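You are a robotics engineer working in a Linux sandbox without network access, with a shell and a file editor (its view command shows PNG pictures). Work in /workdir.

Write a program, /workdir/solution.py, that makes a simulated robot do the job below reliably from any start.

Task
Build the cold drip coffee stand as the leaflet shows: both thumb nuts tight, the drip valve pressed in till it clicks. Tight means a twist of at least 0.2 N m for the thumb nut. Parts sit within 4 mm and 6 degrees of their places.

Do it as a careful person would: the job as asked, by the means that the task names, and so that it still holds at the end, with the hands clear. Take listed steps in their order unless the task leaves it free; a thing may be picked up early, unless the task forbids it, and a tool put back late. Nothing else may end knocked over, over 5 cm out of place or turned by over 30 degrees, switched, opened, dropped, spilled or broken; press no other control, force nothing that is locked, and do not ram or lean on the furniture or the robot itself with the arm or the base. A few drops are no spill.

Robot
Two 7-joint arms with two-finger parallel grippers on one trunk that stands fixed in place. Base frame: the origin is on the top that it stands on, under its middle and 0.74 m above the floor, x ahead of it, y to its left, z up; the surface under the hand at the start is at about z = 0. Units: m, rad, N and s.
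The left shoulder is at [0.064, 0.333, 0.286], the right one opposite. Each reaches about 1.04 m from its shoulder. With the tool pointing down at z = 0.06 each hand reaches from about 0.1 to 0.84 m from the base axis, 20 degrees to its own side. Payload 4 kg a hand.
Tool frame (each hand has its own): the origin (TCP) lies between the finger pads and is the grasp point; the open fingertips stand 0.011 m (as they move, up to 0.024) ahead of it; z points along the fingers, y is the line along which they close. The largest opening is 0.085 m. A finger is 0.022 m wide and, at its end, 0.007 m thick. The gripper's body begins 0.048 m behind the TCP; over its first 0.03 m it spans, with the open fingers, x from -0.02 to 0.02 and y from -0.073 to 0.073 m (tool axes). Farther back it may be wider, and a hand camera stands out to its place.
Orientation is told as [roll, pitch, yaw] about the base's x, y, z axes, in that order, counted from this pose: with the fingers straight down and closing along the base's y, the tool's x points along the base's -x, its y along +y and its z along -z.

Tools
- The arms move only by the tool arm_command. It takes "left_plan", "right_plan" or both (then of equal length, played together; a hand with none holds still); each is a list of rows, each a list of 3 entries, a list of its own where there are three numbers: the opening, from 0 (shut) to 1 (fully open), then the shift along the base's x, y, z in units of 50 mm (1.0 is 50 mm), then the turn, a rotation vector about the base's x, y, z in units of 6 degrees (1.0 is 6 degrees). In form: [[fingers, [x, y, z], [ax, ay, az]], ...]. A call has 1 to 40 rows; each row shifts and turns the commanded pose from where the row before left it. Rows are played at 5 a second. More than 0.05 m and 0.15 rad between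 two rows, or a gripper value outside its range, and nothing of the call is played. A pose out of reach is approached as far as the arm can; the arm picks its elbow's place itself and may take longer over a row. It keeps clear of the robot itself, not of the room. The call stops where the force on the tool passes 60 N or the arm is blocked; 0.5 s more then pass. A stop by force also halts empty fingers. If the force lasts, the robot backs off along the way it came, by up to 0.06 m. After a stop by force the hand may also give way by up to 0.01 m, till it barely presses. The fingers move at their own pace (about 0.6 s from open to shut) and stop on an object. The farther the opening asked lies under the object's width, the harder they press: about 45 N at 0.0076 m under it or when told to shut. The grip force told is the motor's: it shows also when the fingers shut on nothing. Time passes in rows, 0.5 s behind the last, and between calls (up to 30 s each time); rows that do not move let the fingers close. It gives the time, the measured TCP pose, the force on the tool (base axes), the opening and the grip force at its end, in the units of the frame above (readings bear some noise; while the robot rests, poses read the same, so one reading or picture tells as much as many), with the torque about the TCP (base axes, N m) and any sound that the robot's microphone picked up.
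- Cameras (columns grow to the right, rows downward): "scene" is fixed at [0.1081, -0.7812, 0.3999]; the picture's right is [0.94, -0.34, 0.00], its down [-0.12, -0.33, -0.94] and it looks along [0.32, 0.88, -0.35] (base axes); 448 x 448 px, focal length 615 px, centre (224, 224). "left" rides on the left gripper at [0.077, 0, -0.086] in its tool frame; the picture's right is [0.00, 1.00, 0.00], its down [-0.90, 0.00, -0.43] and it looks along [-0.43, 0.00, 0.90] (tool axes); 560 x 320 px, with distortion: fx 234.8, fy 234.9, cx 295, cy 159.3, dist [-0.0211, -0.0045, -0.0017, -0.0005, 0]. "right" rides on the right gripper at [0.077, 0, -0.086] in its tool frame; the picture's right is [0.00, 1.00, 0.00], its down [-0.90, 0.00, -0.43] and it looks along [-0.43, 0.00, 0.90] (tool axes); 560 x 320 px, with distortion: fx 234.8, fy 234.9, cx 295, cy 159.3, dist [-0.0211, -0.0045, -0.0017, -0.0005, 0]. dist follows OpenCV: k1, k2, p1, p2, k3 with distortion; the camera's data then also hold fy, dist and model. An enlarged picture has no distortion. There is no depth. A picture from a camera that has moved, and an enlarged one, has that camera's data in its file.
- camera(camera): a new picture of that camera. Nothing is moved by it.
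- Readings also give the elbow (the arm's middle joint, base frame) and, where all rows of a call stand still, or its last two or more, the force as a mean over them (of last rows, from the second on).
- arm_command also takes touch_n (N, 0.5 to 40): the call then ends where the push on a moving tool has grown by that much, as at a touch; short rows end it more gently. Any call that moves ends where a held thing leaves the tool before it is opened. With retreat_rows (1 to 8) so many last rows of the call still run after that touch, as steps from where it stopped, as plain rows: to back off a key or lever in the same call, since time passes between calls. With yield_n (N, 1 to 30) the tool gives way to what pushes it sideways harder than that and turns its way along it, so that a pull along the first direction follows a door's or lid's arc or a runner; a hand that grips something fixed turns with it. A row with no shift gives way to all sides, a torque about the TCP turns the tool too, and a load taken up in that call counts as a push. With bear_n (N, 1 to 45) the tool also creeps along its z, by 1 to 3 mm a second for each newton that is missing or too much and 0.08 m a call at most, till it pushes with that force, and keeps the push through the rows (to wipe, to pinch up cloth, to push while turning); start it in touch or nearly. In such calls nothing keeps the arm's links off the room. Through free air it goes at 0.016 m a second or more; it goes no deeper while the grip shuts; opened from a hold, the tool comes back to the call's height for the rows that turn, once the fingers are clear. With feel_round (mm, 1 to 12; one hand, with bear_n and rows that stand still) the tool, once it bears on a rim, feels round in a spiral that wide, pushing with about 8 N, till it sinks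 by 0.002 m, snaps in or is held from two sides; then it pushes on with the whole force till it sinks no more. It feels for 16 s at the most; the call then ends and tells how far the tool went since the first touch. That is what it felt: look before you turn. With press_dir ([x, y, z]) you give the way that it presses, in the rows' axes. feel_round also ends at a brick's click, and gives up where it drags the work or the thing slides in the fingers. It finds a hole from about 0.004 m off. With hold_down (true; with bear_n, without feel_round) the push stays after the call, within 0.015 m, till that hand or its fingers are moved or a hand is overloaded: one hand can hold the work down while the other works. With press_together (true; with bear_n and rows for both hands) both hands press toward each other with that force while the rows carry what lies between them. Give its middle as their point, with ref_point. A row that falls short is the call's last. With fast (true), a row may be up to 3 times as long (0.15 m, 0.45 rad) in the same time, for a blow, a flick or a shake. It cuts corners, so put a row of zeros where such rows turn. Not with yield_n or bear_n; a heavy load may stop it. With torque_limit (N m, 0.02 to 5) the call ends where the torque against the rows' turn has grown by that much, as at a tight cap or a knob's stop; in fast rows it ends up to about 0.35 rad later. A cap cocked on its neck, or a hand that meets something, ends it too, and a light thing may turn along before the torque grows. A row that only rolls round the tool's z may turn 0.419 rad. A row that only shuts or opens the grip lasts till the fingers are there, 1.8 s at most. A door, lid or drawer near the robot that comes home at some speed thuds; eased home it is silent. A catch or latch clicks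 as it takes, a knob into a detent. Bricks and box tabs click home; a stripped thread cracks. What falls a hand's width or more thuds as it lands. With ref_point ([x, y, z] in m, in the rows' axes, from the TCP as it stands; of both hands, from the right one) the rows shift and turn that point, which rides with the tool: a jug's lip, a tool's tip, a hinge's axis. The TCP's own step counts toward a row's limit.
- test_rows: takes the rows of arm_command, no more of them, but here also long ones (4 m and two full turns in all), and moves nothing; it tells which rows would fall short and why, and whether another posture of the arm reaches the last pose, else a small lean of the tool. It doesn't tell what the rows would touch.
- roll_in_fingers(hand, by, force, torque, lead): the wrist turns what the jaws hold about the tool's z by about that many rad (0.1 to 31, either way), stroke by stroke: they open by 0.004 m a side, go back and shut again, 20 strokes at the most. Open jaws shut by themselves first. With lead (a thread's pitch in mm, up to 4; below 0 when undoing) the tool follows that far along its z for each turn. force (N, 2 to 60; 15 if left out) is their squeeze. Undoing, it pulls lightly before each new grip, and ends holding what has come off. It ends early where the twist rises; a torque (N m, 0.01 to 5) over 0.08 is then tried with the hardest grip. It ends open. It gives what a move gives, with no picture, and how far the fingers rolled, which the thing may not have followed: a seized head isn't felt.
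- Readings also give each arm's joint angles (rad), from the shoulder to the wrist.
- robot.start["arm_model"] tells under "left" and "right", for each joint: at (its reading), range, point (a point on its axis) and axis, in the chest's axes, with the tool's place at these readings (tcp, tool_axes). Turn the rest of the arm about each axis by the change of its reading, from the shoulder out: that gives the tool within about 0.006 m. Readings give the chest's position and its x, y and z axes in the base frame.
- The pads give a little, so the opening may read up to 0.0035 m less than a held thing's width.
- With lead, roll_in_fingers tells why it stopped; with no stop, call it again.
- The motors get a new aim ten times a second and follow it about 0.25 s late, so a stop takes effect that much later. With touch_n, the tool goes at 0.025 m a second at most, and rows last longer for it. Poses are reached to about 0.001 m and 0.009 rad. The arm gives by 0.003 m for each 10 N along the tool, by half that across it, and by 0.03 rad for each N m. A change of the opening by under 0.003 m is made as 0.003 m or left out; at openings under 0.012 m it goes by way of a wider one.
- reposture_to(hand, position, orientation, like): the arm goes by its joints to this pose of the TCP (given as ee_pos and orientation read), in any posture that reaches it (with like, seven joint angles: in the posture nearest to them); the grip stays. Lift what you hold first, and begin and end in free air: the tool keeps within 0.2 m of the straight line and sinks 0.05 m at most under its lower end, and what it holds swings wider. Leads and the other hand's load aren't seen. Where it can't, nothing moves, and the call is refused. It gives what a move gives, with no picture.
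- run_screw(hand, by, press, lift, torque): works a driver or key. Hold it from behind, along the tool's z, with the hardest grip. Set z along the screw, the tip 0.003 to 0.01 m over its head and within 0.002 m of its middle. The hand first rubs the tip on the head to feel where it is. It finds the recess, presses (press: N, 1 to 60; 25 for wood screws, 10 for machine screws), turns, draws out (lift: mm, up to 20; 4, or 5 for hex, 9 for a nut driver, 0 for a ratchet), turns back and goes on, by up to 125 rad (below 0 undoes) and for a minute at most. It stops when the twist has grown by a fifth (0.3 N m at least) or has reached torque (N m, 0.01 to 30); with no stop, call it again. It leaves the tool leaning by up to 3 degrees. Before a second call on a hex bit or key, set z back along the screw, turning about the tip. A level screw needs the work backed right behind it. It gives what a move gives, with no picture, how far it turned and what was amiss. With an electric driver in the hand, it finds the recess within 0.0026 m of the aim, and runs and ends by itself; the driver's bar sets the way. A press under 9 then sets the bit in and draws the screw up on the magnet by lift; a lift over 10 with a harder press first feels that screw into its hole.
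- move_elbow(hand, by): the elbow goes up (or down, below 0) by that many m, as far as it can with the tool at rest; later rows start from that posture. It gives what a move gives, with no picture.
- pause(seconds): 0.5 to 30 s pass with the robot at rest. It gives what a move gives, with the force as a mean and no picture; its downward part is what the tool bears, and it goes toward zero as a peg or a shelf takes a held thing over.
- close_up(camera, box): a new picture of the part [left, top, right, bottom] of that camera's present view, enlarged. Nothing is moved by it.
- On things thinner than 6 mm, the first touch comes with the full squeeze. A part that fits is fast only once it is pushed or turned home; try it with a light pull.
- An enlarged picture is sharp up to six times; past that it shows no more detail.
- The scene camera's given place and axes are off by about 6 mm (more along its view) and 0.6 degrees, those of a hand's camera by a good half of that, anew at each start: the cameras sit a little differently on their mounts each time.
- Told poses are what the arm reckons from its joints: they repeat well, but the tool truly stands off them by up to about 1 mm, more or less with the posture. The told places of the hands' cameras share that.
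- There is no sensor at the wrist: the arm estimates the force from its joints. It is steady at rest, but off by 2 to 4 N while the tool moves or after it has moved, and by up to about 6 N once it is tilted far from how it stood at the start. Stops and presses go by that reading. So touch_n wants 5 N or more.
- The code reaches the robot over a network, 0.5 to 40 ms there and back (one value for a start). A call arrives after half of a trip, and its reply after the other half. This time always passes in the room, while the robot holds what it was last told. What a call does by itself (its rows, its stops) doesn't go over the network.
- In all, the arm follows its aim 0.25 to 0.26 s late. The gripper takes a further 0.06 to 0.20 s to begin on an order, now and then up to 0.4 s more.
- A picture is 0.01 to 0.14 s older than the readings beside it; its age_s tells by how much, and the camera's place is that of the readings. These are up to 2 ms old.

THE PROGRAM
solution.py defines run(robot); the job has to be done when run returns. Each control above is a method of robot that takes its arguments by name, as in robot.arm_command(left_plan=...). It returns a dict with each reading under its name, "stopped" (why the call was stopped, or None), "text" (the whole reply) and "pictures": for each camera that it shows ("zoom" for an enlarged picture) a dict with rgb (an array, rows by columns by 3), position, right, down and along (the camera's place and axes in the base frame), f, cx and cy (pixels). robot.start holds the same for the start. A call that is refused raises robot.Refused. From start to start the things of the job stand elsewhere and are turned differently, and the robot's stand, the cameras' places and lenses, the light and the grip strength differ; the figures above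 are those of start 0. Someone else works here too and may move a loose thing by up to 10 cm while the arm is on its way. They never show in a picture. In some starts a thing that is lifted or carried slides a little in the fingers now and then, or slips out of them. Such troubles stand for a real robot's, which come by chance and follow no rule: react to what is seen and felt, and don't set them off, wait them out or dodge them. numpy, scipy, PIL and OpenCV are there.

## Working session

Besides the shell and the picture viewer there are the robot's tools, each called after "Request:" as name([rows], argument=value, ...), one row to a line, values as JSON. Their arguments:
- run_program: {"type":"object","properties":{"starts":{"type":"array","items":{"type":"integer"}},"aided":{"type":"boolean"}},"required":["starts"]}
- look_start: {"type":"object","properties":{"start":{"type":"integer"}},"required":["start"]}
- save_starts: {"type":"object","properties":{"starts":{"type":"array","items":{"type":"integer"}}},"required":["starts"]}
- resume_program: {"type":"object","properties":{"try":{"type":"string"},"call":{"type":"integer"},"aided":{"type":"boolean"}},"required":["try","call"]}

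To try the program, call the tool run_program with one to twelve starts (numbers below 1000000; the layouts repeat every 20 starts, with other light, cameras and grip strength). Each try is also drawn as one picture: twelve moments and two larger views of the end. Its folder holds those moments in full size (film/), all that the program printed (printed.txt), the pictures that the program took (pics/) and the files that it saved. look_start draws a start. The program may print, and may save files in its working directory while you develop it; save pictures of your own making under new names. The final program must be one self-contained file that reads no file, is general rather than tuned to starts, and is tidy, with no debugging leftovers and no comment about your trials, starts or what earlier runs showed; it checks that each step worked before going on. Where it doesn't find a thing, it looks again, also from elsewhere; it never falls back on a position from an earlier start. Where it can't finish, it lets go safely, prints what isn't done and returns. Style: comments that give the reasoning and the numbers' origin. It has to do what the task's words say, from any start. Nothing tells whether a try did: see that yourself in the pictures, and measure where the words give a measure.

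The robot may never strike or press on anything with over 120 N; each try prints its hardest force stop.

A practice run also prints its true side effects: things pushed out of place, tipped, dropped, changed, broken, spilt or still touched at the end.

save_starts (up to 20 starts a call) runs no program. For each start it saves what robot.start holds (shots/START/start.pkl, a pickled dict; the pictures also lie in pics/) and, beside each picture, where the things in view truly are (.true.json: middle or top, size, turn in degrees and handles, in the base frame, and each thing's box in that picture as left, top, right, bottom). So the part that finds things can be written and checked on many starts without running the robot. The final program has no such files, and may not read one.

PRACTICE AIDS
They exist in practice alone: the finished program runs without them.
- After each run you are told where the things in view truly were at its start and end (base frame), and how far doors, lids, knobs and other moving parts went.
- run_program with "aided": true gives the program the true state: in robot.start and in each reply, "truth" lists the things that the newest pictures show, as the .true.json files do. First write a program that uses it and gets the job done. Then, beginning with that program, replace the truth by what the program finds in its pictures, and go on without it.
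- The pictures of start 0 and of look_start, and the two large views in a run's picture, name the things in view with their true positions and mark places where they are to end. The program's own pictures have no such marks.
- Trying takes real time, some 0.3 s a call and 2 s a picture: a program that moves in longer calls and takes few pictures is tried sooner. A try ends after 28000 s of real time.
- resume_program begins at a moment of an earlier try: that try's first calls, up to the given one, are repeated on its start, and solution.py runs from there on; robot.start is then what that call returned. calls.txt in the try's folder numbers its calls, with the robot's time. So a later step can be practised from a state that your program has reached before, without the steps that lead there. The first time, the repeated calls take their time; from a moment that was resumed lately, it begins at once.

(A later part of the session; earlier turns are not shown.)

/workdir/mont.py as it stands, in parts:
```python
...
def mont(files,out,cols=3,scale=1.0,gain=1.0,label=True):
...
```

```bash
cd /workdir && cat src/f_task.py src/dev.py build.sh dv.py mont.py; cat runs/012_start24/printed.txt
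```

```text
# ----------------------------------------------------------------------------
# The table: what stands where, and getting about over it
# ----------------------------------------------------------------------------

KIT = (SHELF, SHELF, LONG, LONG, SHORT, SHORT, TANK, CUP, NUT, NUT, VALVE, CUP_LID, TANK_LID, FILTER, JUG)
# What a part rests in at the start, under the part's own frame; these stay where they are.
HOLDERS = {LONG: [cylinder(32, -10, 0), cylinder(4, 0, 20)], SHELF: [box(-51, 51, -45, 45, -12, 0)],
           VALVE: [cylinder(40, -5, 27)]}
HOLDERS[SHORT] = HOLDERS[LONG]
SIDE = {"left": 1, "right": -1}
SURE = 0.27


def viewpoint(arm, target, distance, heading, tilt):
    """The tool's pose that shows the target in the middle of what the fingers leave free."""
    T = tool_pose((0, 0, 0), heading, tilt)
    ray = tool_pose((0, 0, 0), heading, tilt + 10 * DEG)[:3, 2]
    return shifted(T, target - distance * ray - apply(T, arm.camera.mount[:3, 3]))


class Bench:
    def __init__(self, robot):
        self.robot = robot
        self.arms = [Arm(robot, name) for name in HANDS]
        self.arms[0].other, self.arms[1].other = self.arms[::-1]
        self.base, self.leaflet, self.table = None, None, TABLE
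        self.loose, self.fitted, self.holders = [], [], []

    def stand(self):
        return [self.base] + self.fitted

    def things(self):
        return [t for t in (self.base, self.leaflet) if t] + self.fitted + self.loose

    def solids(self, *without):
        return solids_of(t for t in self.things() if t not in without) + self.holders

    def park_pose(self, arm):
        return tool_pose((0.14, SIDE[arm.name] * 0.60, 0.42), -SIDE[arm.name] * 90 * DEG)

    def travel(self, arm, goal, opening=None, load=None):
        """Takes the tool to the goal through free air. `load` is a part in its fingers."""
        width = arm.width if load or opening is None else max(opening, arm.width)
        outline = Outline(min(width, FULL_OPEN), load and apply(inverse(arm.pose), load.skin()))
        # Until all is found, anything may be as high as the rods.
        deck = DECK if self.leaflet else (ROD_TOP + 12) * MM
        for _ in range(3):
            legs = arm.route(goal, outline, self.solids(load), deck)
            if legs is None:
                raise Trouble(f"the {arm.name} arm has no clear way")
            before = arm.pose
            reply = arm.follow(legs, opening)
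            if load:
                load.pose = arm.pose @ inverse(before) @ load.pose
            if reply["stopped"]:
                raise Trouble(f"the {arm.name} arm was stopped on its way: {reply['stopped']}")
            if not arm.off(goal, 3 * MM, 0.03):
                return
        raise Trouble(f"the {arm.name} arm falls short")

    def park(self, arm):
        if arm.off(self.park_pose(arm), 0.02, 0.2):
            self.travel(arm, self.park_pose(arm))

    def can_be(self, arm, T):
        return arm.slack(T) > 0.05 and arm.gap(T, Outline(FULL_OPEN), self.solids()) > 0.02

    def views_of_table(self, arm, shift=0.0):
        self.park(arm.other)
        side, views = SIDE[arm.name], []
        for x, y in ((0.24, 0.50), (0.46, 0.46), (0.46, 0.18), (0.24, 0.12)):
            T = tool_pose((x + shift, side * (y - shift) + 0.02, 0.38), -side * 90 * DEG, -8 * DEG)
            if self.can_be(arm, T):
                self.travel(arm, T, FULL_OPEN)
                views.append(arm.camera.look())
        return views

    def calibrate(self, arm):
        """Looks at the base from above on four sides, and aslant from two."""
        self.park(arm.other)
        middle = self.base.pose[:3, 3] + UP * 0.13
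        sights = [(k * 90, -12, 0.33) for k in range(4)] + [(90, 28, 0.40), (270, 28, 0.40)]
        poses = [viewpoint(arm, middle, distance, yaw_of(self.base.pose) + heading * DEG, tilt * DEG)
                 for heading, tilt, distance in sights]
        views = []
        for T in sorted(poses, key=lambda T: arm.chain.angles(T)[6]):
            if self.can_be(arm, T):
                self.travel(arm, T, FULL_OPEN)
                views.append(arm.camera.look(self.base.skin(), 15 * MM))
        if not arm.camera.calibrate(views, self.base, []):
            raise Trouble(f"the {arm.name} camera does not make out the base")

    def identify(self, views, kinds, known):
        """Things of these kinds, as far as the views leave no doubt about them."""
        fixed = [arm.foot() for arm in self.arms] + ROOM
        found = []
        for kind in kinds:
            thing, sure = detect(views, kind, known + found, self.table, fixed)
            note("detect", kind.name, thing and thing.pose[:2, 3], sure)
            if sure > SURE:
                found.append(thing)
        return found

    def survey(self):
        """Finds the base, calibrates the cameras on it, and finds all else."""
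        for arm in sorted(self.arms, key=lambda arm: -abs(arm.pose[1, 3])):
            self.park(arm)
        seen = {arm: self.views_of_table(arm) for arm in self.arms}
        views = sum(seen.values(), [])
        self.table = table_top(views)
        self.base, = self.identify(views, [BASE], [])
        for arm in self.arms[::-1]:
            self.calibrate(arm)
            for view in seen[arm]:
                view.pose = view.pose @ arm.camera.error
        self.leaflet, *self.loose = self.identify(views, (LEAFLET, *KIT), [self.base])
        self.holders = [s.moved(t.pose) for t in self.loose for s in HOLDERS.get(t.kind, [])]


# ----------------------------------------------------------------------------
# The job
# ----------------------------------------------------------------------------

class Step:
    """A part's place: `x` along the base, its underside at `z`; it enters `into` at the height `mouth`."""

    def __init__(self, kind, x, z, into, mouth):
        self.kind, self.into, self.mouth = kind, into, mouth * MM
        self.place = frame((x * MM, 0, z * MM))


LOWER = PLATE_TOP + 120 + 10        # the shelves' upper faces
UPPER = LOWER + 85 + 10
FOOT = 13.5                         # cup and tank hang this far into a shelf

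STEPS = [*(Step(LONG, x, PLATE_TOP, BASE, ROD_TOP) for x in RODS),
         Step(JUG, 0, RECESS_FLOOR, BASE, PLATE_TOP),
         Step(SHELF, 0, LOWER - 10, BASE, ROD_TOP),
         Step(CUP, 0, LOWER - FOOT, SHELF, LOWER),
         Step(FILTER, 0, LOWER - FOOT + 17, CUP, LOWER - FOOT + 68),
         Step(CUP_LID, 0, LOWER - FOOT + 68 - 7, CUP, LOWER - FOOT + 68),
         *(Step(SHORT, x, LOWER, BASE, ROD_TOP) for x in RODS),
         Step(SHELF, 0, UPPER - 10, BASE, ROD_TOP),
         *(Step(NUT, x, UPPER, BASE, ROD_TOP) for x in RODS),
         Step(TANK, 0, UPPER - FOOT, SHELF, UPPER),
         Step(TANK_LID, 0, UPPER - FOOT + 101 - 7, TANK, UPPER - FOOT + 101),
         Step(VALVE, 0, UPPER - FOOT + 101 + 8 - 108, TANK_LID, UPPER - FOOT + 101 + 8)]
TOUCH = 7.0


class Move:
    """One hand taking one part from one stance to another."""

    def __init__(self, arm, hold, part, pick, put):
        self.arm, self.hold, self.part, self.pick, self.put = arm, hold, part, pick, put
        self.merit = min(pick.merit, put.merit)


class Builder(Bench):
    def plan(self, parts, goal, final, enough=0.75):
        """The roomiest way to bring one of the parts to the goal; the first with enough room will do."""
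        kind, best = parts[0].kind, None
        lift = max(s.high[2] for s in solids_of(self.stand())) + 0.025 - goal[2, 3] if final else 0.04
        for hold in HOLDS[kind]:
            for part in parts if hold.final or not final else []:
                solids = self.solids(part)
                for arm in sorted(self.arms, key=lambda arm: -SIDE[arm.name] * (part.pose[1, 3] - 0.03)):
                    least = best.merit if best else 0.1
                    with self.parked(arm.other):
                        pick = best_stance(arm, hold, part, solids, 0.04, hold.opening, least)
                        put = pick and best_stance(arm, hold, Thing(kind, goal), solids, lift, hold.release, least)
                    if put:
                        best = Move(arm, hold, part, pick, put)
            if best and best.merit >= enough:
                break
        return best

    @contextlib.contextmanager
    def parked(self, arm):
        """Lets the arm count as parked while the other's moves are planned."""
        kept = arm.pose, arm.elbow
        arm.pose = self.park_pose(arm)
        arm.elbow = arm.chain.forward(arm.chain.angles(arm.pose))[1]
        yield
        arm.pose, arm.elbow = kept

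    def locate(self, arm, things, slack, points=None, without=()):
        """Takes a close picture and corrects the things' pose by it."""
        points = np.vstack([t.skin() for t in things]) if points is None else points
        view = arm.camera.look(points, 12 * MM)
        found = fit([view], things, self.solids(*things, *without), slack, things[0].pose[:3, 3])
        note("locate", things[0].kind.name, found, view, things, self.solids(*things, *without))
        if found.support > 0.4:
            for thing in things:
                thing.pose = found.moved @ thing.pose
        return found.support > 0.4

    def descend(self, arm, goal, part=None, touch=TOUCH, **options):
        before = arm.pose
        reply = arm.line(goal, touch_n=touch, **options)
        note("descend", reply["stopped"], (arm.pose[:3, 3] - goal[:3, 3]) / MM, arm.force)
        if part:
            part.pose = arm.pose @ inverse(before) @ part.pose
        return reply

    def carry(self, arm, goal, part, **options):
        before = arm.pose
        reply = arm.line(goal, still=2, **options)
        part.pose = arm.pose @ inverse(before) @ part.pose
        if reply["stopped"]:
            raise Trouble(reply["stopped"])

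    def in_hand(self, arm, part):
        """Takes a close picture of a held part and corrects its pose by it."""
        R = arm.pose[:3, :3]
        x, y, z = R.T
        none = np.zeros(3)
        slack = [np.r_[6 * MM * x, none], np.r_[6 * MM * z, none], np.r_[none, 4 * DEG * y], np.r_[0.4 * MM * y, none]]
        view = arm.camera.look(part.skin(), 10 * MM)
        found = fit([view], [part], [], slack, arm.pose[:3, 3] + 0.012 * z)
        note("in_hand", part.kind.name, found, view, [part], [], arm)
        return found

    def pick(self, move):
        arm, hold, part = move.arm, move.hold, move.part
        self.park(arm.other)
        self.travel(arm, move.pick.above, hold.opening)
        before = part.pose
        if not self.locate(arm, [part], on_table(8 * MM, 0 if part.kind.round else 3 * DEG), without=[]):
            raise Trouble(f"the {part.kind.name} is not where it was")
        moved = part.pose @ inverse(before)
        arm.line(moved @ move.pick.above)
        if self.descend(arm, moved @ move.pick.pose, still=2)["stopped"]:
            raise Trouble("the fingers met something")
        arm.grip(0.0)
        note("grip", arm.width / MM, arm.force)
        if abs(arm.width - hold.width) > 4 * MM:
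            raise Trouble(f"the fingers shut to {arm.width / MM:.0f} mm on the {part.kind.name}")
        # The pads have drawn it to their middle.
        y = arm.pose[:3, 1]
        part.pose = shifted(part.pose, y * (y @ (arm.pose[:3, 3] - part.pose[:3, 3])))
        self.carry(arm, moved @ move.pick.above, part, speed=0.1)
        self.in_hand(arm, part)

    def aim(self, arm, part, goal):
        """The pose to command, so that the held part comes to stand at the goal."""
        yaw = yaw_of(part.pose)
        if not part.kind.round:
            yaw += (yaw_of(goal) - yaw + np.pi / 2) % np.pi - np.pi / 2
        moved = standing(*goal[:3, 3], yaw) @ inverse(part.pose)
        return moved @ arm.pose

    def put(self, move, step):
        arm, hold, part = move.arm, move.hold, move.part
        self.travel(arm, move.put.above, load=part)
        self.in_hand(arm, part)
        self.locate(arm, self.stand(), on_table(8 * MM, 2 * DEG))
        into = [t for t in self.stand() if t.kind is step.into][-1]

        def goal(z):
            T = self.base.pose @ step.place
            if into is not self.base:
                T[:2, 3] = into.pose[:2, 3]
            T[2, 3] = z
            return T

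        seat = step.place[2, 3]
        self.carry(arm, self.aim(arm, part, goal(part.pose[2, 3])), part)
        self.descend(arm, self.aim(arm, part, goal(step.mouth + 12 * MM)), part, still=2)
        around = apply(goal(step.mouth), part.kind.skin * [1, 1, 0])
        self.locate(arm, self.stand() if into is self.base else [into], on_table(3 * MM),
                    np.vstack([around - UP * 0.03, around + UP * 0.02]))
        self.carry(arm, self.aim(arm, part, goal(step.mouth + 5 * MM)), part, speed=0.03)
        note("aligned", (part.pose[:3, 3] - goal(step.mouth + 5 * MM)[:3, 3]) / MM, lean_of(part.pose) / DEG)
        arm.camera.look(around, 10 * MM)
        self.descend(arm, shifted(arm.aim, UP * (seat - 4 * MM - part.pose[2, 3])), part)
        note("seat", (part.pose[2, 3] - seat) / MM)
        arm.camera.look(part.skin(), 10 * MM)
        if step.kind is NUT:
            self.screw(arm, part)
        elif step.kind is VALVE:
            reply = self.descend(arm, shifted(arm.aim, -UP * 12 * MM), part, touch=35)
            note("valve", reply["text"])
        elif part.pose[2, 3] > seat + 2.5 * MM:
            raise Trouble(f"the {part.kind.name} stops {(part.pose[2, 3] - seat) / MM:.0f} mm short")
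        arm.grip(hold.release)
        part.pose = goal(seat)
        self.loose.remove(part)
        self.fitted.append(part)
        arm.line(shifted(arm.aim, UP * (move.put.above[2, 3] - arm.aim[2, 3])), speed=0.1, still=2)
        self.locate(arm, [part], np.diag([3 * MM, 3 * MM, 3 * MM, 0, 0, 0])[:3])
        part.pose[2, 3] = seat

    def screw(self, arm, part):
        for _ in range(6):
            reply = arm.note(self.robot.roll_in_fingers(hand=arm.name, by=31, force=15, torque=0.3, lead=1.25))
            arm.aim = arm.pose
            note("screw", reply["text"])
            if reply["stopped"]:
                break

    def build(self, steps):
        for step in steps:
            parts = [t for t in self.loose if t.kind is step.kind]
            move = self.plan(parts, self.base.pose @ step.place, True)
            note("STEP", step.kind.name, move and (move.arm.name, move.hold.tilt / DEG, move.merit))
            self.pick(move)
            self.put(move, step)

# ---- development only
import pickle, time, traceback, sys
np.set_printoptions(precision=2, suppress=True, linewidth=200)
LOG=[]; _n=[0]
def _draw(view,things,screens,name):
    k=2
    im=cv2.resize(np.clip(view.rgb[...,::-1],0,255).astype(np.uint8),None,fx=k,fy=k,interpolation=cv2.INTER_CUBIC)
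    m=Match(view,things,screens,0.6*MM)
    for p,c in zip(view.project(m.points),m.clear):
        cv2.circle(im,tuple(np.round(((p+0.5)*k-0.5)*16).astype(int)),20,(0,int(255*min(1,c*1.5)),int(255*(1-c))),-1,cv2.LINE_AA,4)
    cv2.imwrite(name,im,[cv2.IMWRITE_JPEG_QUALITY,88])
def _pack(v): return dict(rgb=v.rgb.astype(np.uint8),f=v.f,cx=v.centre[0],cy=v.centre[1],pose=v.pose,robot=[(s.pose,s.half,s.radius,s.bore) for s in v.robot])
def note(tag,*a):
    if tag in ('locate','in_hand'):
        name,f,view,things,screens=a[:5]; _n[0]+=1
        P=things[0].pose; Q=f.moved@P; d=(Q[:3,3]-P[:3,3])/MM; w=turn_between(P,Q)/DEG
        tool=None
        if tag=='in_hand':
            tool=a[5].pose; h=np.arctan2(tool[1,1],tool[0,1])-np.pi/2; R=rot_z(h); d=d@R; w=w@R
        print(f'  #{_n[0]} {tag} {name}: support {f.support:.2f} n {f.points} shift {d} turn {w}')
        _draw(view,[Thing(t.kind,f.moved@t.pose) for t in things],screens,f'v{_n[0]:03d}_{tag}.jpg')
        LOG.append(dict(n=_n[0],tag=tag,view=_pack(view),things=[(t.kind.name,t.pose.copy()) for t in things],screens=[(s.pose,s.half,s.radius,s.bore) for s in screens],moved=f.moved,tool=tool))
    else: print(('' if tag=='STEP' else '  ')+tag,*[f'{x:.2f}' if isinstance(x,(float,np.floating)) else x for x in a])
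def run(robot):
    b=Builder(robot)
    try:
        b.survey()
        print('cal',[(a.camera.error[:3,3]/MM,turn_between(np.eye(4),a.camera.error)/MM) for a in b.arms],b.base.pose[:2,3]/MM,yaw_of(b.base.pose)/DEG)
        b.build(STEPS)
    except Exception as e:
        traceback.print_exc(file=sys.stdout)
    pickle.dump(LOG,open('log.pkl','wb'))
#!/bin/bash
cd /workdir; cat src/[a-f]_*.py "$@" > solution.py; python3 -m py_compile solution.py
import glob,pickle,sys,time
exec(''.join(open(f'/workdir/src/{n}.py').read() for n in ('a_geometry','b_parts','c_vision')))
from mont import mont
np.set_printoptions(precision=3,suppress=True,linewidth=160)
KN={'stand base':BASE,'long sleeve':LONG,'short sleeve':SHORT,'stand shelf':SHELF,'coffee jug':JUG,'grounds cup':CUP,'water tank':TANK,'steel filter':FILTER,'cup lid':CUP_LID,'tank lid':TANK_LID,'thumb nut':NUT,'drip valve':VALVE}
def truth_things(tr):
    return [Thing(KN[t['name']],standing(*t['centre'][:2],t['foot_top_z'][0],t['yaw']*DEG)) for t in tr if t['name'] in KN]
def load_run(s): return pickle.load(open(sorted(glob.glob(f'/workdir/runs/01?_start{s}/data.pkl')+glob.glob(f'/workdir/runs/009_start{s}/data.pkl'))[-1],'rb'))
def draw(view,things,screens=(),k=2,crop=True,within=1.0,gain=1.0):
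    im=cv2.resize(np.clip(view.rgb[...,::-1]*gain,0,255).astype(np.uint8),None,fx=k,fy=k,interpolation=cv2.INTER_CUBIC)
    m=Match(view,things,screens,within*MM)
    uv=view.project(m.points)
    for p,q,c in zip(uv,m.found,m.clear):
        cv2.circle(im,tuple(np.round(((p+0.5)*k-0.5)*16).astype(int)),12,(0,int(255*min(1,c*1.5)),int(255*(1-c))),-1,cv2.LINE_AA,4)
    if crop and len(uv):
        a=np.maximum(((uv.min(0)-12)*k).astype(int),0); b=((uv.max(0)+12)*k).astype(int)
        im=im[a[1]:b[1],a[0]:b[0]]
    return np.ascontiguousarray(im)
def views_of(d,hand,tags):
    xs=[x for x in d['data'] if x['hand']==hand]
    mounts=[inverse(x['pose'])@camera_frame(x['pic']) for x in xs]
    M=frame([0.077,0,-0.086],Rotation.from_matrix([m[:3,:3] for m in mounts]).mean().as_matrix())
    out=[]
    for x in xs:
        if x['tag'] in tags:
            pic=dict(x['pic'])
            if 'dist' in pic:
                K=np.array([[pic['f'],0,pic['cx']],[0,pic['f'],pic['cy']],[0,0,1]])
                pic['rgb']=cv2.undistort(pic['rgb'],K,np.array(pic['dist']))
            tool=frame(x['pose'][:3,3],camera_frame(pic)[:3,:3]@M[:3,:3].T)
            out.append(View(pic,tool@M,robot_solids(hand,tool,x['angles']))); out[-1].tag=x['tag']; out[-1].name=hand
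    return out,M
def plot(sets,lims,size=700,labels=None):
    im=np.full((size,size,3),255,np.uint8)
    def px(p): return ((p[:,0]-lims[0])/(lims[1]-lims[0])*size).astype(int),(size-(p[:,1]-lims[2])/(lims[3]-lims[2])*size).astype(int)
    for t in np.arange(-4,4,0.5):
        x,y=px(np.array([[t,t]])); cv2.line(im,(x[0],0),(x[0],size),(220,220,220)); cv2.line(im,(0,y[0]),(size,y[0]),(220,220,220))
        cv2.putText(im,str(t),(x[0],size-3),0,0.4,(0,0,0)); cv2.putText(im,str(t),(2,y[0]),0,0.4,(0,0,0))
    for p,c in sets:
        for x,y in zip(*px(p)): cv2.circle(im,(int(x),int(y)),2,c,-1)
    return im

_st=pickle.load(open('/workdir/shots/0/start.pkl','rb'))
CH={h:Chain(_st,h) for h in HANDS}
def robot_solids(hand,tool,angles,width=0.085):
    front=[s.moved(tool) for s in finger_solids(width)+[s for s in hand_solids(width) if s.high[2]>-0.07]]
    c=CH[hand]; el=c.forward(angles)[1]; wr=tool[:3,3]-c.hand*tool[:3,2]
    return front+[bar(c.shoulder/MM,el/MM,radius=55),bar(el/MM,wr/MM,radius=50),cylinder(52,0,335,60,330),cylinder(52,0,335,60,-330),cylinder(50,0,135)]
def calibrate(views,base,screens):
    ms=[]
    for v in views:
        f=fit([v],[base],screens,np.vstack([on_table(8*MM,2*DEG),[0,0,5*MM,0,0,0]]),base.pose[:3,3])
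        ms.append(Match(v,[Thing(base.kind,f.moved@base.pose)],screens,0.8*MM))
        ms[-1].points=apply(inverse(f.moved),ms[-1].points)
    n=len(views); c=base.pose[:3,3]
    def res(p):
        E=motion(p[:6],np.zeros(3)); B=motion(np.array([p[6],p[7],0,0,0,p[8]]),c)
        return np.concatenate([m.residuals(motion(np.r_[p[9+3*i:12+3*i],0,0,0],c)@B,m.view.pose@E) for i,m in enumerate(ms)])
    p,err=solve(res,np.r_[[3*MM]*3,[0.35*DEG]*3,10*MM,10*MM,3*DEG,[0.15*MM]*(3*n)],8)
    return p,err,ms,res(p)
def calibrated(s,tags=('wide','zoom','cal')):
    import os
    d=load_run(s); th=truth_things(d['truth']); out=[]
    fn=f'/workdir/tmp/cal_{s}.pkl'; E=pickle.load(open(fn,'rb')) if os.path.exists(fn) else {}
    for hand in HANDS:
        if hand not in E: E[hand]=motion(calibrate(views_of(d,hand,('cal',))[0],th[0],solids_of(th[1:]))[0][:6],np.zeros(3))
        vs=views_of(d,hand,tags)[0]
        for v in vs: v.pose=v.pose@E[hand]
        out+=vs
    pickle.dump(E,open(fn,'wb'))
    return out,th
import sys,cv2,numpy as np,glob
def mont(files,out,cols=3,scale=1.0,gain=1.0,label=True):
    ims=[cv2.imread(f) if isinstance(f,str) else f for f in files]
    if scale!=1: ims=[cv2.resize(i,None,fx=scale,fy=scale,interpolation=cv2.INTER_AREA if scale<1 else cv2.INTER_CUBIC) for i in ims]
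    h=max(i.shape[0] for i in ims); w=max(i.shape[1] for i in ims)
    rows=(len(ims)+cols-1)//cols
    o=np.zeros((rows*h,cols*w,3),np.uint8)
    for k,i in enumerate(ims):
        i=np.clip(i*gain,0,255).astype(np.uint8)
        if label and isinstance(files[k],str): cv2.putText(i,files[k].split('/')[-1][:-4],(3,14),0,0.5,(0,0,255),1)
        o[k//cols*h:k//cols*h+i.shape[0],k%cols*w:k%cols*w+i.shape[1]]=i
    cv2.imwrite(out,o)
if __name__=='__main__':
    cols=int(sys.argv[1]); sc=float(sys.argv[2]); mont(sys.argv[3:],'tmp/m.png',cols,sc)
  detect base [0.3  0.05] 0.63
  detect leaflet [ 0.59 -0.04] 0.54
  detect shelf [0.2  0.27] 0.64
  detect shelf [0.29 0.28] 0.62
  detect long sleeve [0.5 0.3] 0.71
  detect long sleeve [0.51 0.25] 0.71
  detect short sleeve [0.52 0.15] 0.71
  detect short sleeve [0.51 0.2 ] 0.69
  detect water tank [ 0.51 -0.09] 0.44
  detect grounds cup [ 0.59 -0.42] 0.48
  detect thumb nut [0.57 0.5 ] 0.74
  detect thumb nut [0.62 0.29] 0.72
  detect drip valve [ 0.53 -0.18] 0.46
  detect cup lid [ 0.25 -0.28] 0.77
  detect tank lid [ 0.44 -0.35] 0.76
  detect filter [0.5  0.02] 0.60
  detect jug [ 0.45 -0.21] 0.40
cal [(array([-1.72, -1.74,  0.95]), array([-2.74, -0.69, -0.58])), (array([1.49, 2.28, 5.73]), array([-2.38, -2.85,  2.8 ]))] [302.89  50.44] 128.0770880146525
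STEP long sleeve ('left', 45.0, 1.0)
  #1 locate long sleeve: support 0.86 n 107 shift [0.64 0.25 0.  ] turn [0. 0. 0.]
  descend None [ 0.41 -0.7   0.93] [1.5 0.4 1. ]
  grip 18.90 [1.5 0.3 1.4]
  #2 in_hand long sleeve: support 0.91 n 87 shift [ 2.4  -0.08 -0.96] turn [ 0.   -0.44  0.  ]
  #3 in_hand long sleeve: support 0.94 n 85 shift [ 2.58 -0.01 -1.01] turn [-0.    0.34 -0.  ]
  #4 locate base: support 0.65 n 57 shift [0.59 0.71 0.  ] turn [0.   0.   0.33]
  descend None [0.06 0.75 0.9 ] [-3.1 -2.7 -0.3]
  #5 locate base: support 0.83 n 21 shift [0.93 0.64 0.  ] turn [0. 0. 0.]
  aligned [-0.09 -0.82  0.88] 0.33
  descend stopped in row 9 (left hand): the force on the tool changed by as much as was asked; the commanded pose now lies on the row's line, as far along as the tool got [-1.48 -0.67  7.89] [-4.1 -2.4  2.3]
  seat 3.00
Traceback (most recent call last):
  File "solution.py", line 1391, in run
    b.build(STEPS)
    ~~~~~~~^^^^^^^
  File "solution.py", line 1361, in build
    self.put(move, step)
    ~~~~~~~~^^^^^^^^^^^^
  File "solution.py", line 1338, in put
    raise Trouble(f"the {part.kind.name} stops {(part.pose[2, 3] - seat) / MM:.0f} mm short")
<run_path>.Trouble: the long sleeve stops 3 mm short
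```

View /workdir/runs/012_start24/film.png

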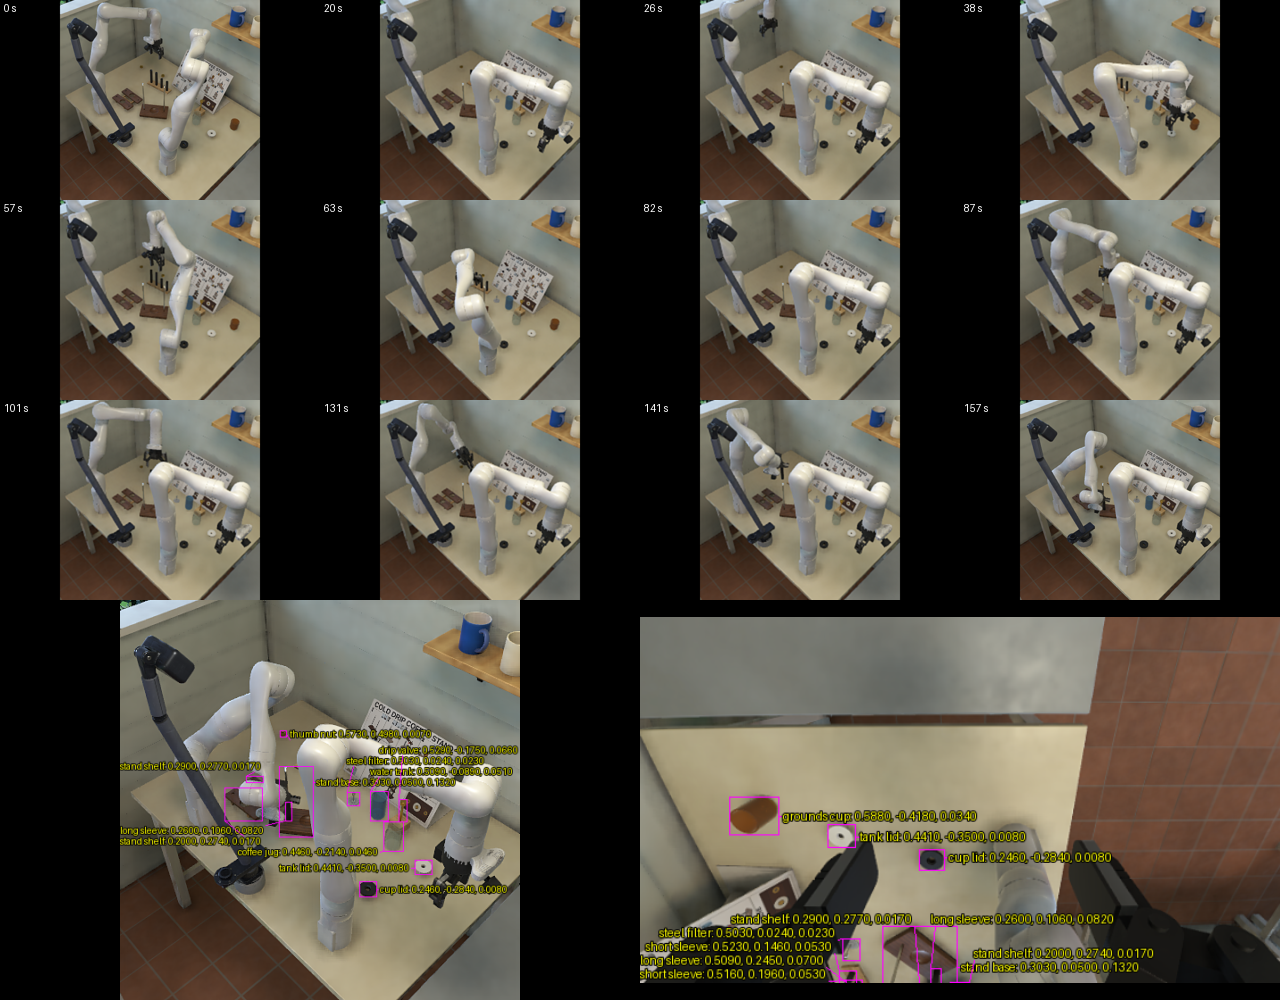

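```bash
cd /workdir && ls runs/012_start24/pics | tail -20; tail -20 runs/012_start24/calls.txt | cut -c1-200; python3 mont.py 3 0.45 runs/012_start24/v00*.jpg $(ls runs/012_start24/pics/*.png | tail -1); cat shots/0/pics/*scene*.true.json | head -c 1500
```

```text
051_zoom.json
051_zoom.png
053_zoom.json
053_zoom.png
056_zoom.json
056_zoom.png
059_zoom.json
059_zoom.png
064_zoom.json
064_zoom.png
069_zoom.json
069_zoom.png
070_zoom.json
070_zoom.png
073_zoom.json
073_zoom.png
075_zoom.json
075_zoom.png
078_zoom.json
078_zoom.png
42 101.3 s arm_command
43 101.3 s close_up
44 124.6 s arm_command
45 124.6 s close_up
46 125.4 s arm_command
47 128.3 s arm_command
48 129.6 s arm_command
49 131.1 s arm_command
50 131.2 s close_up
51 140.7 s arm_command
52 141.8 s arm_command
53 141.8 s close_up
54 141.9 s close_up
55 143.1 s arm_command
56 144.5 s arm_command
57 144.6 s close_up
58 146.0 s arm_command
59 146.0 s close_up
60 156.8 s arm_command
61 156.8 s close_up
{"time_s": 0.0, "things": [{"name": "stand base", "centre": [0.176, 0.121, 0.132], "size": [0.19, 0.11, 0.264], "yaw": -128.0, "tilt": 0, "foot_top_z": [0.0, 0.264], "box": [7, 102, 123, 309]}, {"name": "long sleeve", "centre": [0.587, 0.453, 0.07], "size": [0.019, 0.019, 0.12], "yaw": -90.0, "tilt": 0, "foot_top_z": [0.01, 0.13], "box": [231, 136, 240, 191]}, {"name": "short sleeve", "centre": [0.586, 0.353, 0.053], "size": [0.019, 0.019, 0.085], "yaw": -90.0, "tilt": 0, "foot_top_z": [0.01, 0.095], "box": [247, 162, 257, 203]}, {"name": "stand shelf", "centre": [0.395, 0.323, 0.017], "size": [0.176, 0.056, 0.01], "yaw": -70.0, "tilt": 0, "foot_top_z": [0.012, 0.022], "box": [132, 198, 206, 231]}, {"name": "long sleeve", "centre": [0.586, 0.403, 0.07], "size": [0.019, 0.019, 0.12], "yaw": -90.0, "tilt": 0, "foot_top_z":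 [0.01, 0.13], "box": [239, 140, 248, 197]}, {"name": "short sleeve", "centre": [0.586, 0.303, 0.053], "size": [0.019, 0.019, 0.085], "yaw": -90.0, "tilt": 0, "foot_top_z": [0.01, 0.095], "box": [257, 167, 267, 211]}, {"name": "stand shelf", "centre": [0.48, 0.353, 0.017], "size": [0.176, 0.056, 0.01], "yaw": -70.0, "tilt": 0, "foot_top_z": [0.012, 0.022], "box": [169, 190, 242, 220]}, {"name": "coffee jug", "centre": [0.462, 0.129, 0.046], "size": [0.058, 0.058, 0.092], "yaw": 176.0, "tilt": 0, "foot_top_z": [0.0, 0.092], "box": [217, 198, 252, 259]}, {"name": "grounds cup", "centre": [0.384, -0.002, 0.034], "size": [0.055, 0.055, 0.068], "yaw": 121.0, "tilt"
```

View /workdir/tmp/m.png

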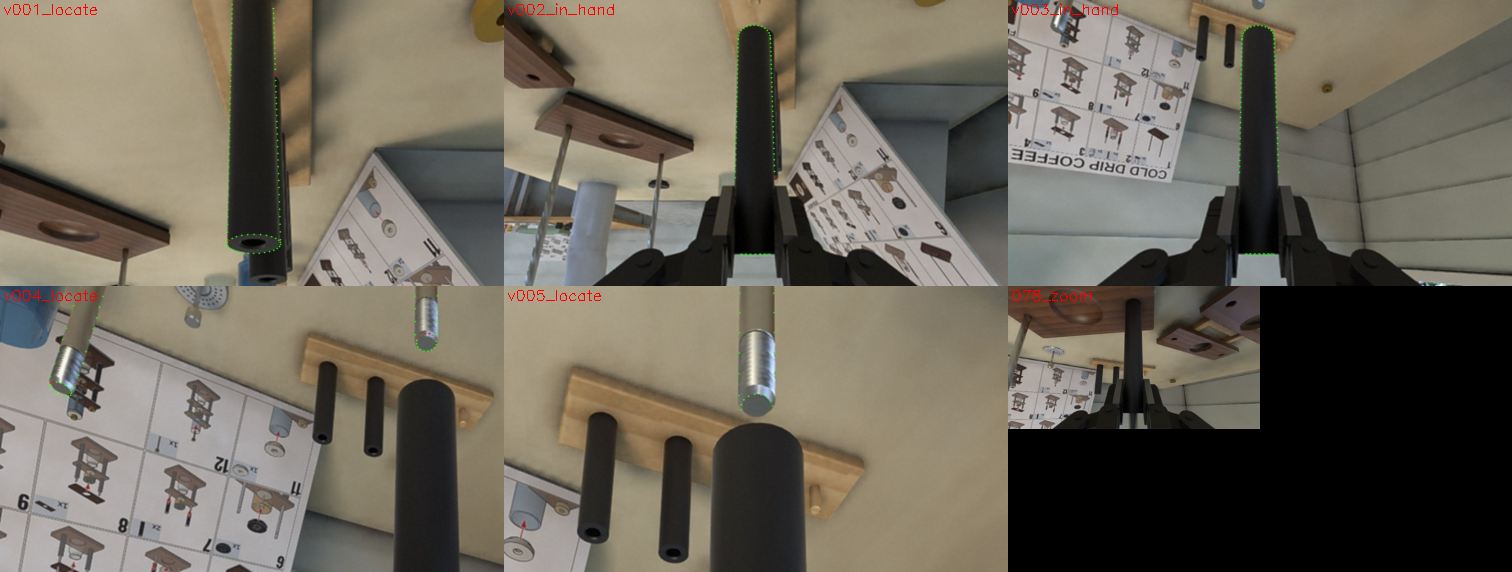

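```bash
cd /workdir && python3 -c "
import cv2
a=cv2.imread('runs/012_start24/pics/078_zoom.png'); print(a.shape)
b=cv2.resize(a[0:110,180:380],None,fx=5,fy=5,interpolation=cv2.INTER_CUBIC)
import numpy as np
cv2.imwrite('tmp/m.png',np.clip(b*1.8,0,255).astype('uint8'))
"; cat runs/012_start24/pics/078_zoom.json
```

```text
(318, 560, 3)
{"position": [0.1553, 0.0451, 0.1419], "right": [-0.5008, 0.8655, -0.002], "down": [0.2916, 0.1709, 0.9412], "along": [0.815, 0.4708, -0.3379], "f": 293.8, "cx": 275.3, "cy": 175.5, "age_s": 0.02}
```

View /workdir/tmp/m.png

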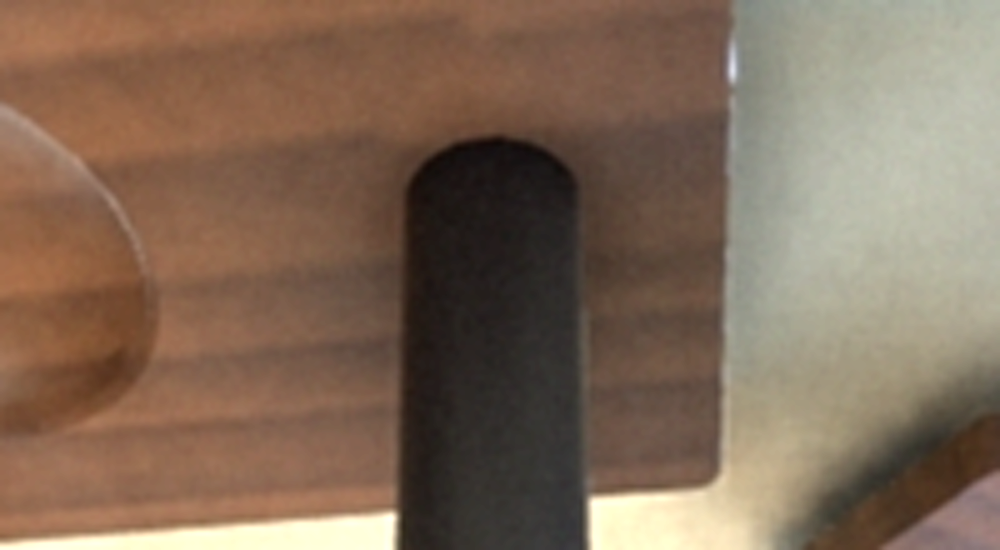

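```bash
cd /workdir && cat > solution.py <<'E'
import os
def run(robot):
    print(list(robot.start.keys()), os.getcwd(), os.path.exists('/workdir/src/dev.py'))
    print(robot.start['text'][:600])
    for i in range(3):
        r=robot.arm_command(left_plan=[[0,[0,0,-0.03],[0,0,0]]]+[[0,[0,0,0],[0,0,0]]]*3)
        print(r['left_ee_pos'],r['left_wrist_force'],r['left_ft_torque'],r['stopped'])
    r=robot.arm_command(left_plan=[[0.35,[0,0,0],[0,0,0]]]*3)
    print(r['text'])
E
```

```text
(no output)
```

Request:
resume_program(try="012_start24", call=60)

```text
start 24: the program ran to its end; ended at 163 s after 4 calls; force stops 0; side effects: none; picture: runs/013_start24/film.png
truly, at the start (base frame, m): stand base middle [0.303, 0.05, 0.132], turned 128.0 degrees; long sleeve middle [0.501, 0.295, 0.07], turned -82.0 degrees; short sleeve middle [0.516, 0.196, 0.053], turned -82.0 degrees; stand shelf middle [0.2, 0.274, 0.017], turned -88.0 degrees; long sleeve middle [0.508, 0.245, 0.07], turned -82.0 degrees; short sleeve middle [0.523, 0.146, 0.053], turned -82.0 degrees; stand shelf middle [0.29, 0.277, 0.017], turned -88.0 degrees; coffee jug middle [0.446, -0.214, 0.046], turned -177.0 degrees; grounds cup middle [0.588, -0.418, 0.034], turned -112.0 degrees; water tank middle [0.509, -0.089, 0.051], turned 88.0 degrees; steel filter middle [0.503, 0.024, 0.023], turned 47.0 degrees; cup lid middle [0.246, -0.284, 0.008], turned -118.0 degrees; tank lid middle [0.441, -0.35, 0.008], turned 135.0 degrees; thumb nut middle [0.573, 0.498, 0.007], turned 93.0 degrees; thumb nut middle [0.622, 0.291, 0.007], turned -69.0 degrees; drip valve middle [0.529, -0.175, 0.066], turned -94.0 degrees
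truly, at the end (base frame, m): stand base middle [0.303, 0.05, 0.132], turned 128.0 degrees; long sleeve middle [0.26, 0.106, 0.082], turned 39.0 degrees; short sleeve middle [0.516, 0.196, 0.053], turned -82.0 degrees; stand shelf middle [0.2, 0.274, 0.017], turned -88.0 degrees; long sleeve middle [0.509, 0.245, 0.07], turned -82.0 degrees; short sleeve middle [0.523, 0.146, 0.053], turned -82.0 degrees; stand shelf middle [0.29, 0.277, 0.017], turned -88.0 degrees; coffee jug middle [0.446, -0.214, 0.046], turned -177.0 degrees; grounds cup middle [0.588, -0.418, 0.034], turned -112.0 degrees; water tank middle [0.509, -0.089, 0.051], turned 88.0 degrees; steel filter middle [0.503, 0.024, 0.023], turned 47.0 degrees; cup lid middle [0.246, -0.284, 0.008], turned -118.0 degrees; tank lid middle [0.441, -0.35, 0.008], turned 135.0 degrees; thumb nut middle [0.573, 0.498, 0.007], turned 93.0 degrees; thumb nut middle [0.622, 0.291, 0.007], turned -69.0 degrees; drip valve middle [0.529, -0.175, 0.066], turned -94.0 degrees
['stopped', 'text', 'clock', 'left_ee_pos', 'left_orientation', 'left_wrist_force', 'left_ft_torque', 'left_gripper_width', 'left_finger_force', 'left_joint angles', 'left_elbow', 'right_ee_pos', 'right_orientation', 'right_wrist_force', 'right_ft_torque', 'right_gripper_width', 'right_finger_force', 'right_joint angles', 'right_elbow', "left joints allow a turn about the tool's z of", 'chest position', 'chest axes', 'stopped in row 9 (left hand)', 'pictures', 'arm_model'] /workdir/runs/013_start24 True
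clock: 156.8
left_ee_pos: [0.2541, 0.1025, 0.134]
left_orientation: [-0.003, -0.782, 0.527]
left_wrist_force: [-4.1, -2.4, 2.3]
left_ft_torque: [0.17, -0.04, -0.13]
left_gripper_width: 0.0189
left_finger_force: 37.8
left_joint angles: [0.953, 0.747, -0.862, 2.19, 1.051, 1.447, 0.051]
left_elbow: [0.23, 0.1039, 0.5979]
right_ee_pos: [0.1403, -0.6006, 0.4192]
right_orientation: [-0.003, 0.0, 1.572]
right_wrist_force: [0.6, -1.0, -1.3]
right_ft_torque: [0.12, -0.01, -0.02]
right_gripper_width: 0.0852
right_finger_force: 0.1
right_joint angles: [-0.785, -0.098, 0.445, 1.585, 0.038, 1.644, -0.337]

[0.2542, 0.1024, 0.134] [-7.3, -1.8, 4.9] [0.18, -0.01, -0.11] None
[0.2541, 0.1025, 0.1339] [-6.1, -2.9, 9.8] [0.22, 0.0, -0.11] None
[0.2542, 0.1024, 0.1339] [-8.1, -1.2, 13.0] [0.2, 0.02, -0.12] None
clock: 162.6
left_ee_pos: [0.254, 0.1025, 0.1339]
left_orientation: [-0.002, -0.782, 0.527]
left_wrist_force: [-1.7, 0.1, 1.4]
left_mean force: [-1.81, 0.1, 1.37]
left_ft_torque: [0.11, 0.03, -0.1]
left_gripper_width: 0.0293
left_finger_force: 0.1
left_joint angles: [0.953, 0.749, -0.86, 2.189, 1.049, 1.447, 0.052]
left_elbow: [0.2301, 0.1041, 0.598]
right_ee_pos: [0.1403, -0.6006, 0.4192]
right_orientation: [-0.003, 0.0, 1.572]
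right_wrist_force: [0.9, -0.8, -1.2]
right_mean force: [0.85, -0.98, -1.22]
right_ft_torque: [0.09, 0.02, -0.03]
right_gripper_width: 0.0852
right_finger_force: 0.2
right_joint angles: [-0.785, -0.098, 0.445, 1.585, 0.038, 1.644, -0.337]
right_elbow: [0.029, -0.3071, 0.7051]
left joints allow a turn about the tool's z of: [3.316, -4.014]
chest position: [-0.0, -0.0, 0.2857]
chest axes: [[1.0, 0.0, 0.0], [0.0, 1.0, 0.0], [0.0, 0.0, 1.0]]
```

```bash
cd /workdir && cat tmp/t_cal2.py; cat src/dev_collect.py; ls runs | tr '\n' ' '
```

```text
exec(open('/workdir/tmp/t_cal.py').read().split("if __name__")[0])
def mk(q):
    hx,hy,zt,rr,rt,rw,rth=q
    return Kind("base",[box(-95, 95, -55, 55, 4, 16)]+[cylinder(3.3, 18, 263, x) for x in (70,-70)],
      [rectangle(hx,hy,zt),ring(rr,zt),ring(rt,263.3,70),ring(rt,263.3,-70)],[(rw,20,rw,246,x) for x in (70,-70)]+[(rth,247,rth,263,x) for x in (70,-70)])
q0=np.array([95,55,18,31.5,3.7,4,3.8])
out=[]
for s in range(24,40):
    d=load_run(s); th=truth_things(d['truth']); base=Thing(mk(q0),th[0].pose)
    for hand in HANDS:
        vs,M=views_of(d,hand,('cal',))
        if len(vs)<3: continue
        p,err,ms,r=calibrate(vs,base,solids_of(th[1:]))
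        B=motion(np.array([p[6],p[7],0,0,0,p[8]]),base.pose[:3,3])@base.pose
        for v in vs: v.pose=v.pose@motion(p[:6],np.zeros(3))
        ms=[Match(v,[Thing(base.kind,B)],solids_of(th[1:]),0.8*MM) for v in vs]
        # labels by geometry
        def deform(P,dq):
            L=apply(inverse(B),P)/MM; L=L.copy()
            plate=(abs(L[:,2]-18)<0.01); rad=np.hypot(L[:,0],L[:,1]); rec=plate&(rad<33); pl=plate&~rec
            ex=pl&(abs(abs(L[:,0])-95)<0.01); ey=pl&(abs(abs(L[:,1])-55)<0.01)
            L[ex,0]+=np.sign(L[ex,0])*dq[0]; L[ey,1]+=np.sign(L[ey,1])*dq[1]; L[plate,2]+=dq[2]
            L[rec,:2]*=1+dq[3]/31.5
            for m,k,r in ((abs(L[:,2]-263.3)<0.01,4,3.7),((L[:,2]>20)&(L[:,2]<246),5,4),((L[:,2]>246.5)&(L[:,2]<263),6,3.8)):
                c=np.c_[np.sign(L[m,0])*70,np.zeros(m.sum())]; L[m,:2]=c+(L[m,:2]-c)*(1+dq[k]/r)
            return apply(B,L*MM)
        def res(x):
            E=motion(x[:6],np.zeros(3)); Bm=motion(np.array([x[6],x[7],0,0,0,x[8]]),B[:3,3])
            return np.concatenate([((m.view.project(apply(motion(np.r_[x[16+3*i:19+3*i],0,0,0],B[:3,3])@Bm,deform(m.points,x[9:16])),m.view.pose@E)-m.found)*m.normals).sum(1)*m.weight for i,m in enumerate(ms)])
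        x,e=solve(res,np.r_[[3*MM]*3,[0.35*DEG]*3,10*MM,10*MM,3*DEG,[1,1,3,1,1,1,1],[0.1*MM]*(3*len(vs))],6)
        out.append(np.r_[q0+x[9:16],(p[:6]+x[:6])/MM,np.median(abs(res(x)))])
        print(s,hand,out[-1],e[9:12])
out=np.array(out); print(out.mean(0),out.std(0),sep='\n')

import pickle
def run(robot):
    L,R=Arm(robot,'left'),Arm(robot,'right'); L.other=R; R.other=L
    A={'left':L,'right':R}
    truth=robot.start['truth']; data=[]
    base=[t for t in truth if t['name']=='stand base'][0]
    table=[box(-100,800,-700,800,0,240)]
    def go(arm,T):
        assert arm.slack(T)>0,(T,arm.chain.angles(T))
        legs=arm.route(T,Outline(0.085),[box(60,750,-250,350,0,270)])
        r=arm.follow(legs,0.085)
        if arm.off(T,0.003,0.03): print('short',arm.name,T[:3,3],arm.pose[:3,3],r['stopped'],arm.angles,arm.chain.angles(T))
    def shot(arm,tag,boxx=None):
        r=robot.camera(camera=arm.name) if boxx is None else robot.close_up(camera=arm.name,box=boxx)
        p=r['pictures'][arm.name if boxx is None else 'zoom']
        data.append(dict(tag=tag,hand=arm.name,pic=p,pose=arm.pose,angles=arm.angles,truth=r.get('truth')))
        return p
    park={h:tool_pose((0.26,s*0.50,0.42),-s*90*DEG) for h,s in (('left',1),('right',-1))}
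    first=R if R.pose[1,3]<-0.1 else L
    for arm in (L,R): go(arm,park[arm.name])
    for arm,s in ((L,1),(R,-1)):
        for y in ((0.45,0.15) if s>0 else (-0.40,-0.12)):
            go(arm,tool_pose((0.34,y,0.42),-s*90*DEG,-8*DEG))
            shot(arm,'wide'); shot(arm,'zoom',[135,0,455,183])
        B=np.array(base['centre']); 
        for hd in sorted((base['yaw']+k*90+180)%360-180 for k in range(4)):
            hd=hd*DEG; d=np.array([np.cos(hd),np.sin(hd),0])
            T=tool_pose(np.r_[B[:2],0.36]+d*0.02,hd,-12*DEG)
            if arm.slack(T)<0.03 or arm.gap(T,Outline(0.085),[])<0.02: print('skip',hd); continue
            go(arm,T)
            shot(arm,'cal',[145,10,445,181])
        go(arm,park[arm.name])
    pickle.dump(dict(data=data,truth=truth),open('data.pkl','wb'))
002_start1 003_start0 004_start0 005_start0 006_start0 007_start0 008_start0 009_start20 009_start21 009_start22 009_start23 010_start24 010_start25 010_start26 010_start27 010_start28 010_start29 010_start30 010_start31 011_start32 011_start33 011_start34 011_start35 011_start36 011_start37 011_start38 011_start39 012_start24 013_start24 
```

```bash
cd /workdir && ls runs/012_start24/pics/*.png | head -20 | tr '\n' ' '; python3 - <<'E'
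import glob,cv2,numpy as np
from mont import mont
f=sorted(glob.glob('runs/012_start24/pics/*zoom.png'))[8:20]
mont(f,'tmp/m.png',3,0.9,1.2)
E
```

```text
runs/012_start24/pics/000_left.png runs/012_start24/pics/000_right.png runs/012_start24/pics/000_scene.png runs/012_start24/pics/008_zoom.png runs/012_start24/pics/011_zoom.png runs/012_start24/pics/013_zoom.png runs/012_start24/pics/016_zoom.png runs/012_start24/pics/020_zoom.png runs/012_start24/pics/022_zoom.png runs/012_start24/pics/025_zoom.png runs/012_start24/pics/027_zoom.png runs/012_start24/pics/031_zoom.png runs/012_start24/pics/034_zoom.png runs/012_start24/pics/036_zoom.png runs/012_start24/pics/039_zoom.png runs/012_start24/pics/041_zoom.png runs/012_start24/pics/046_zoom.png runs/012_start24/pics/048_zoom.png runs/012_start24/pics/051_zoom.png runs/012_start24/pics/053_zoom.png 
```

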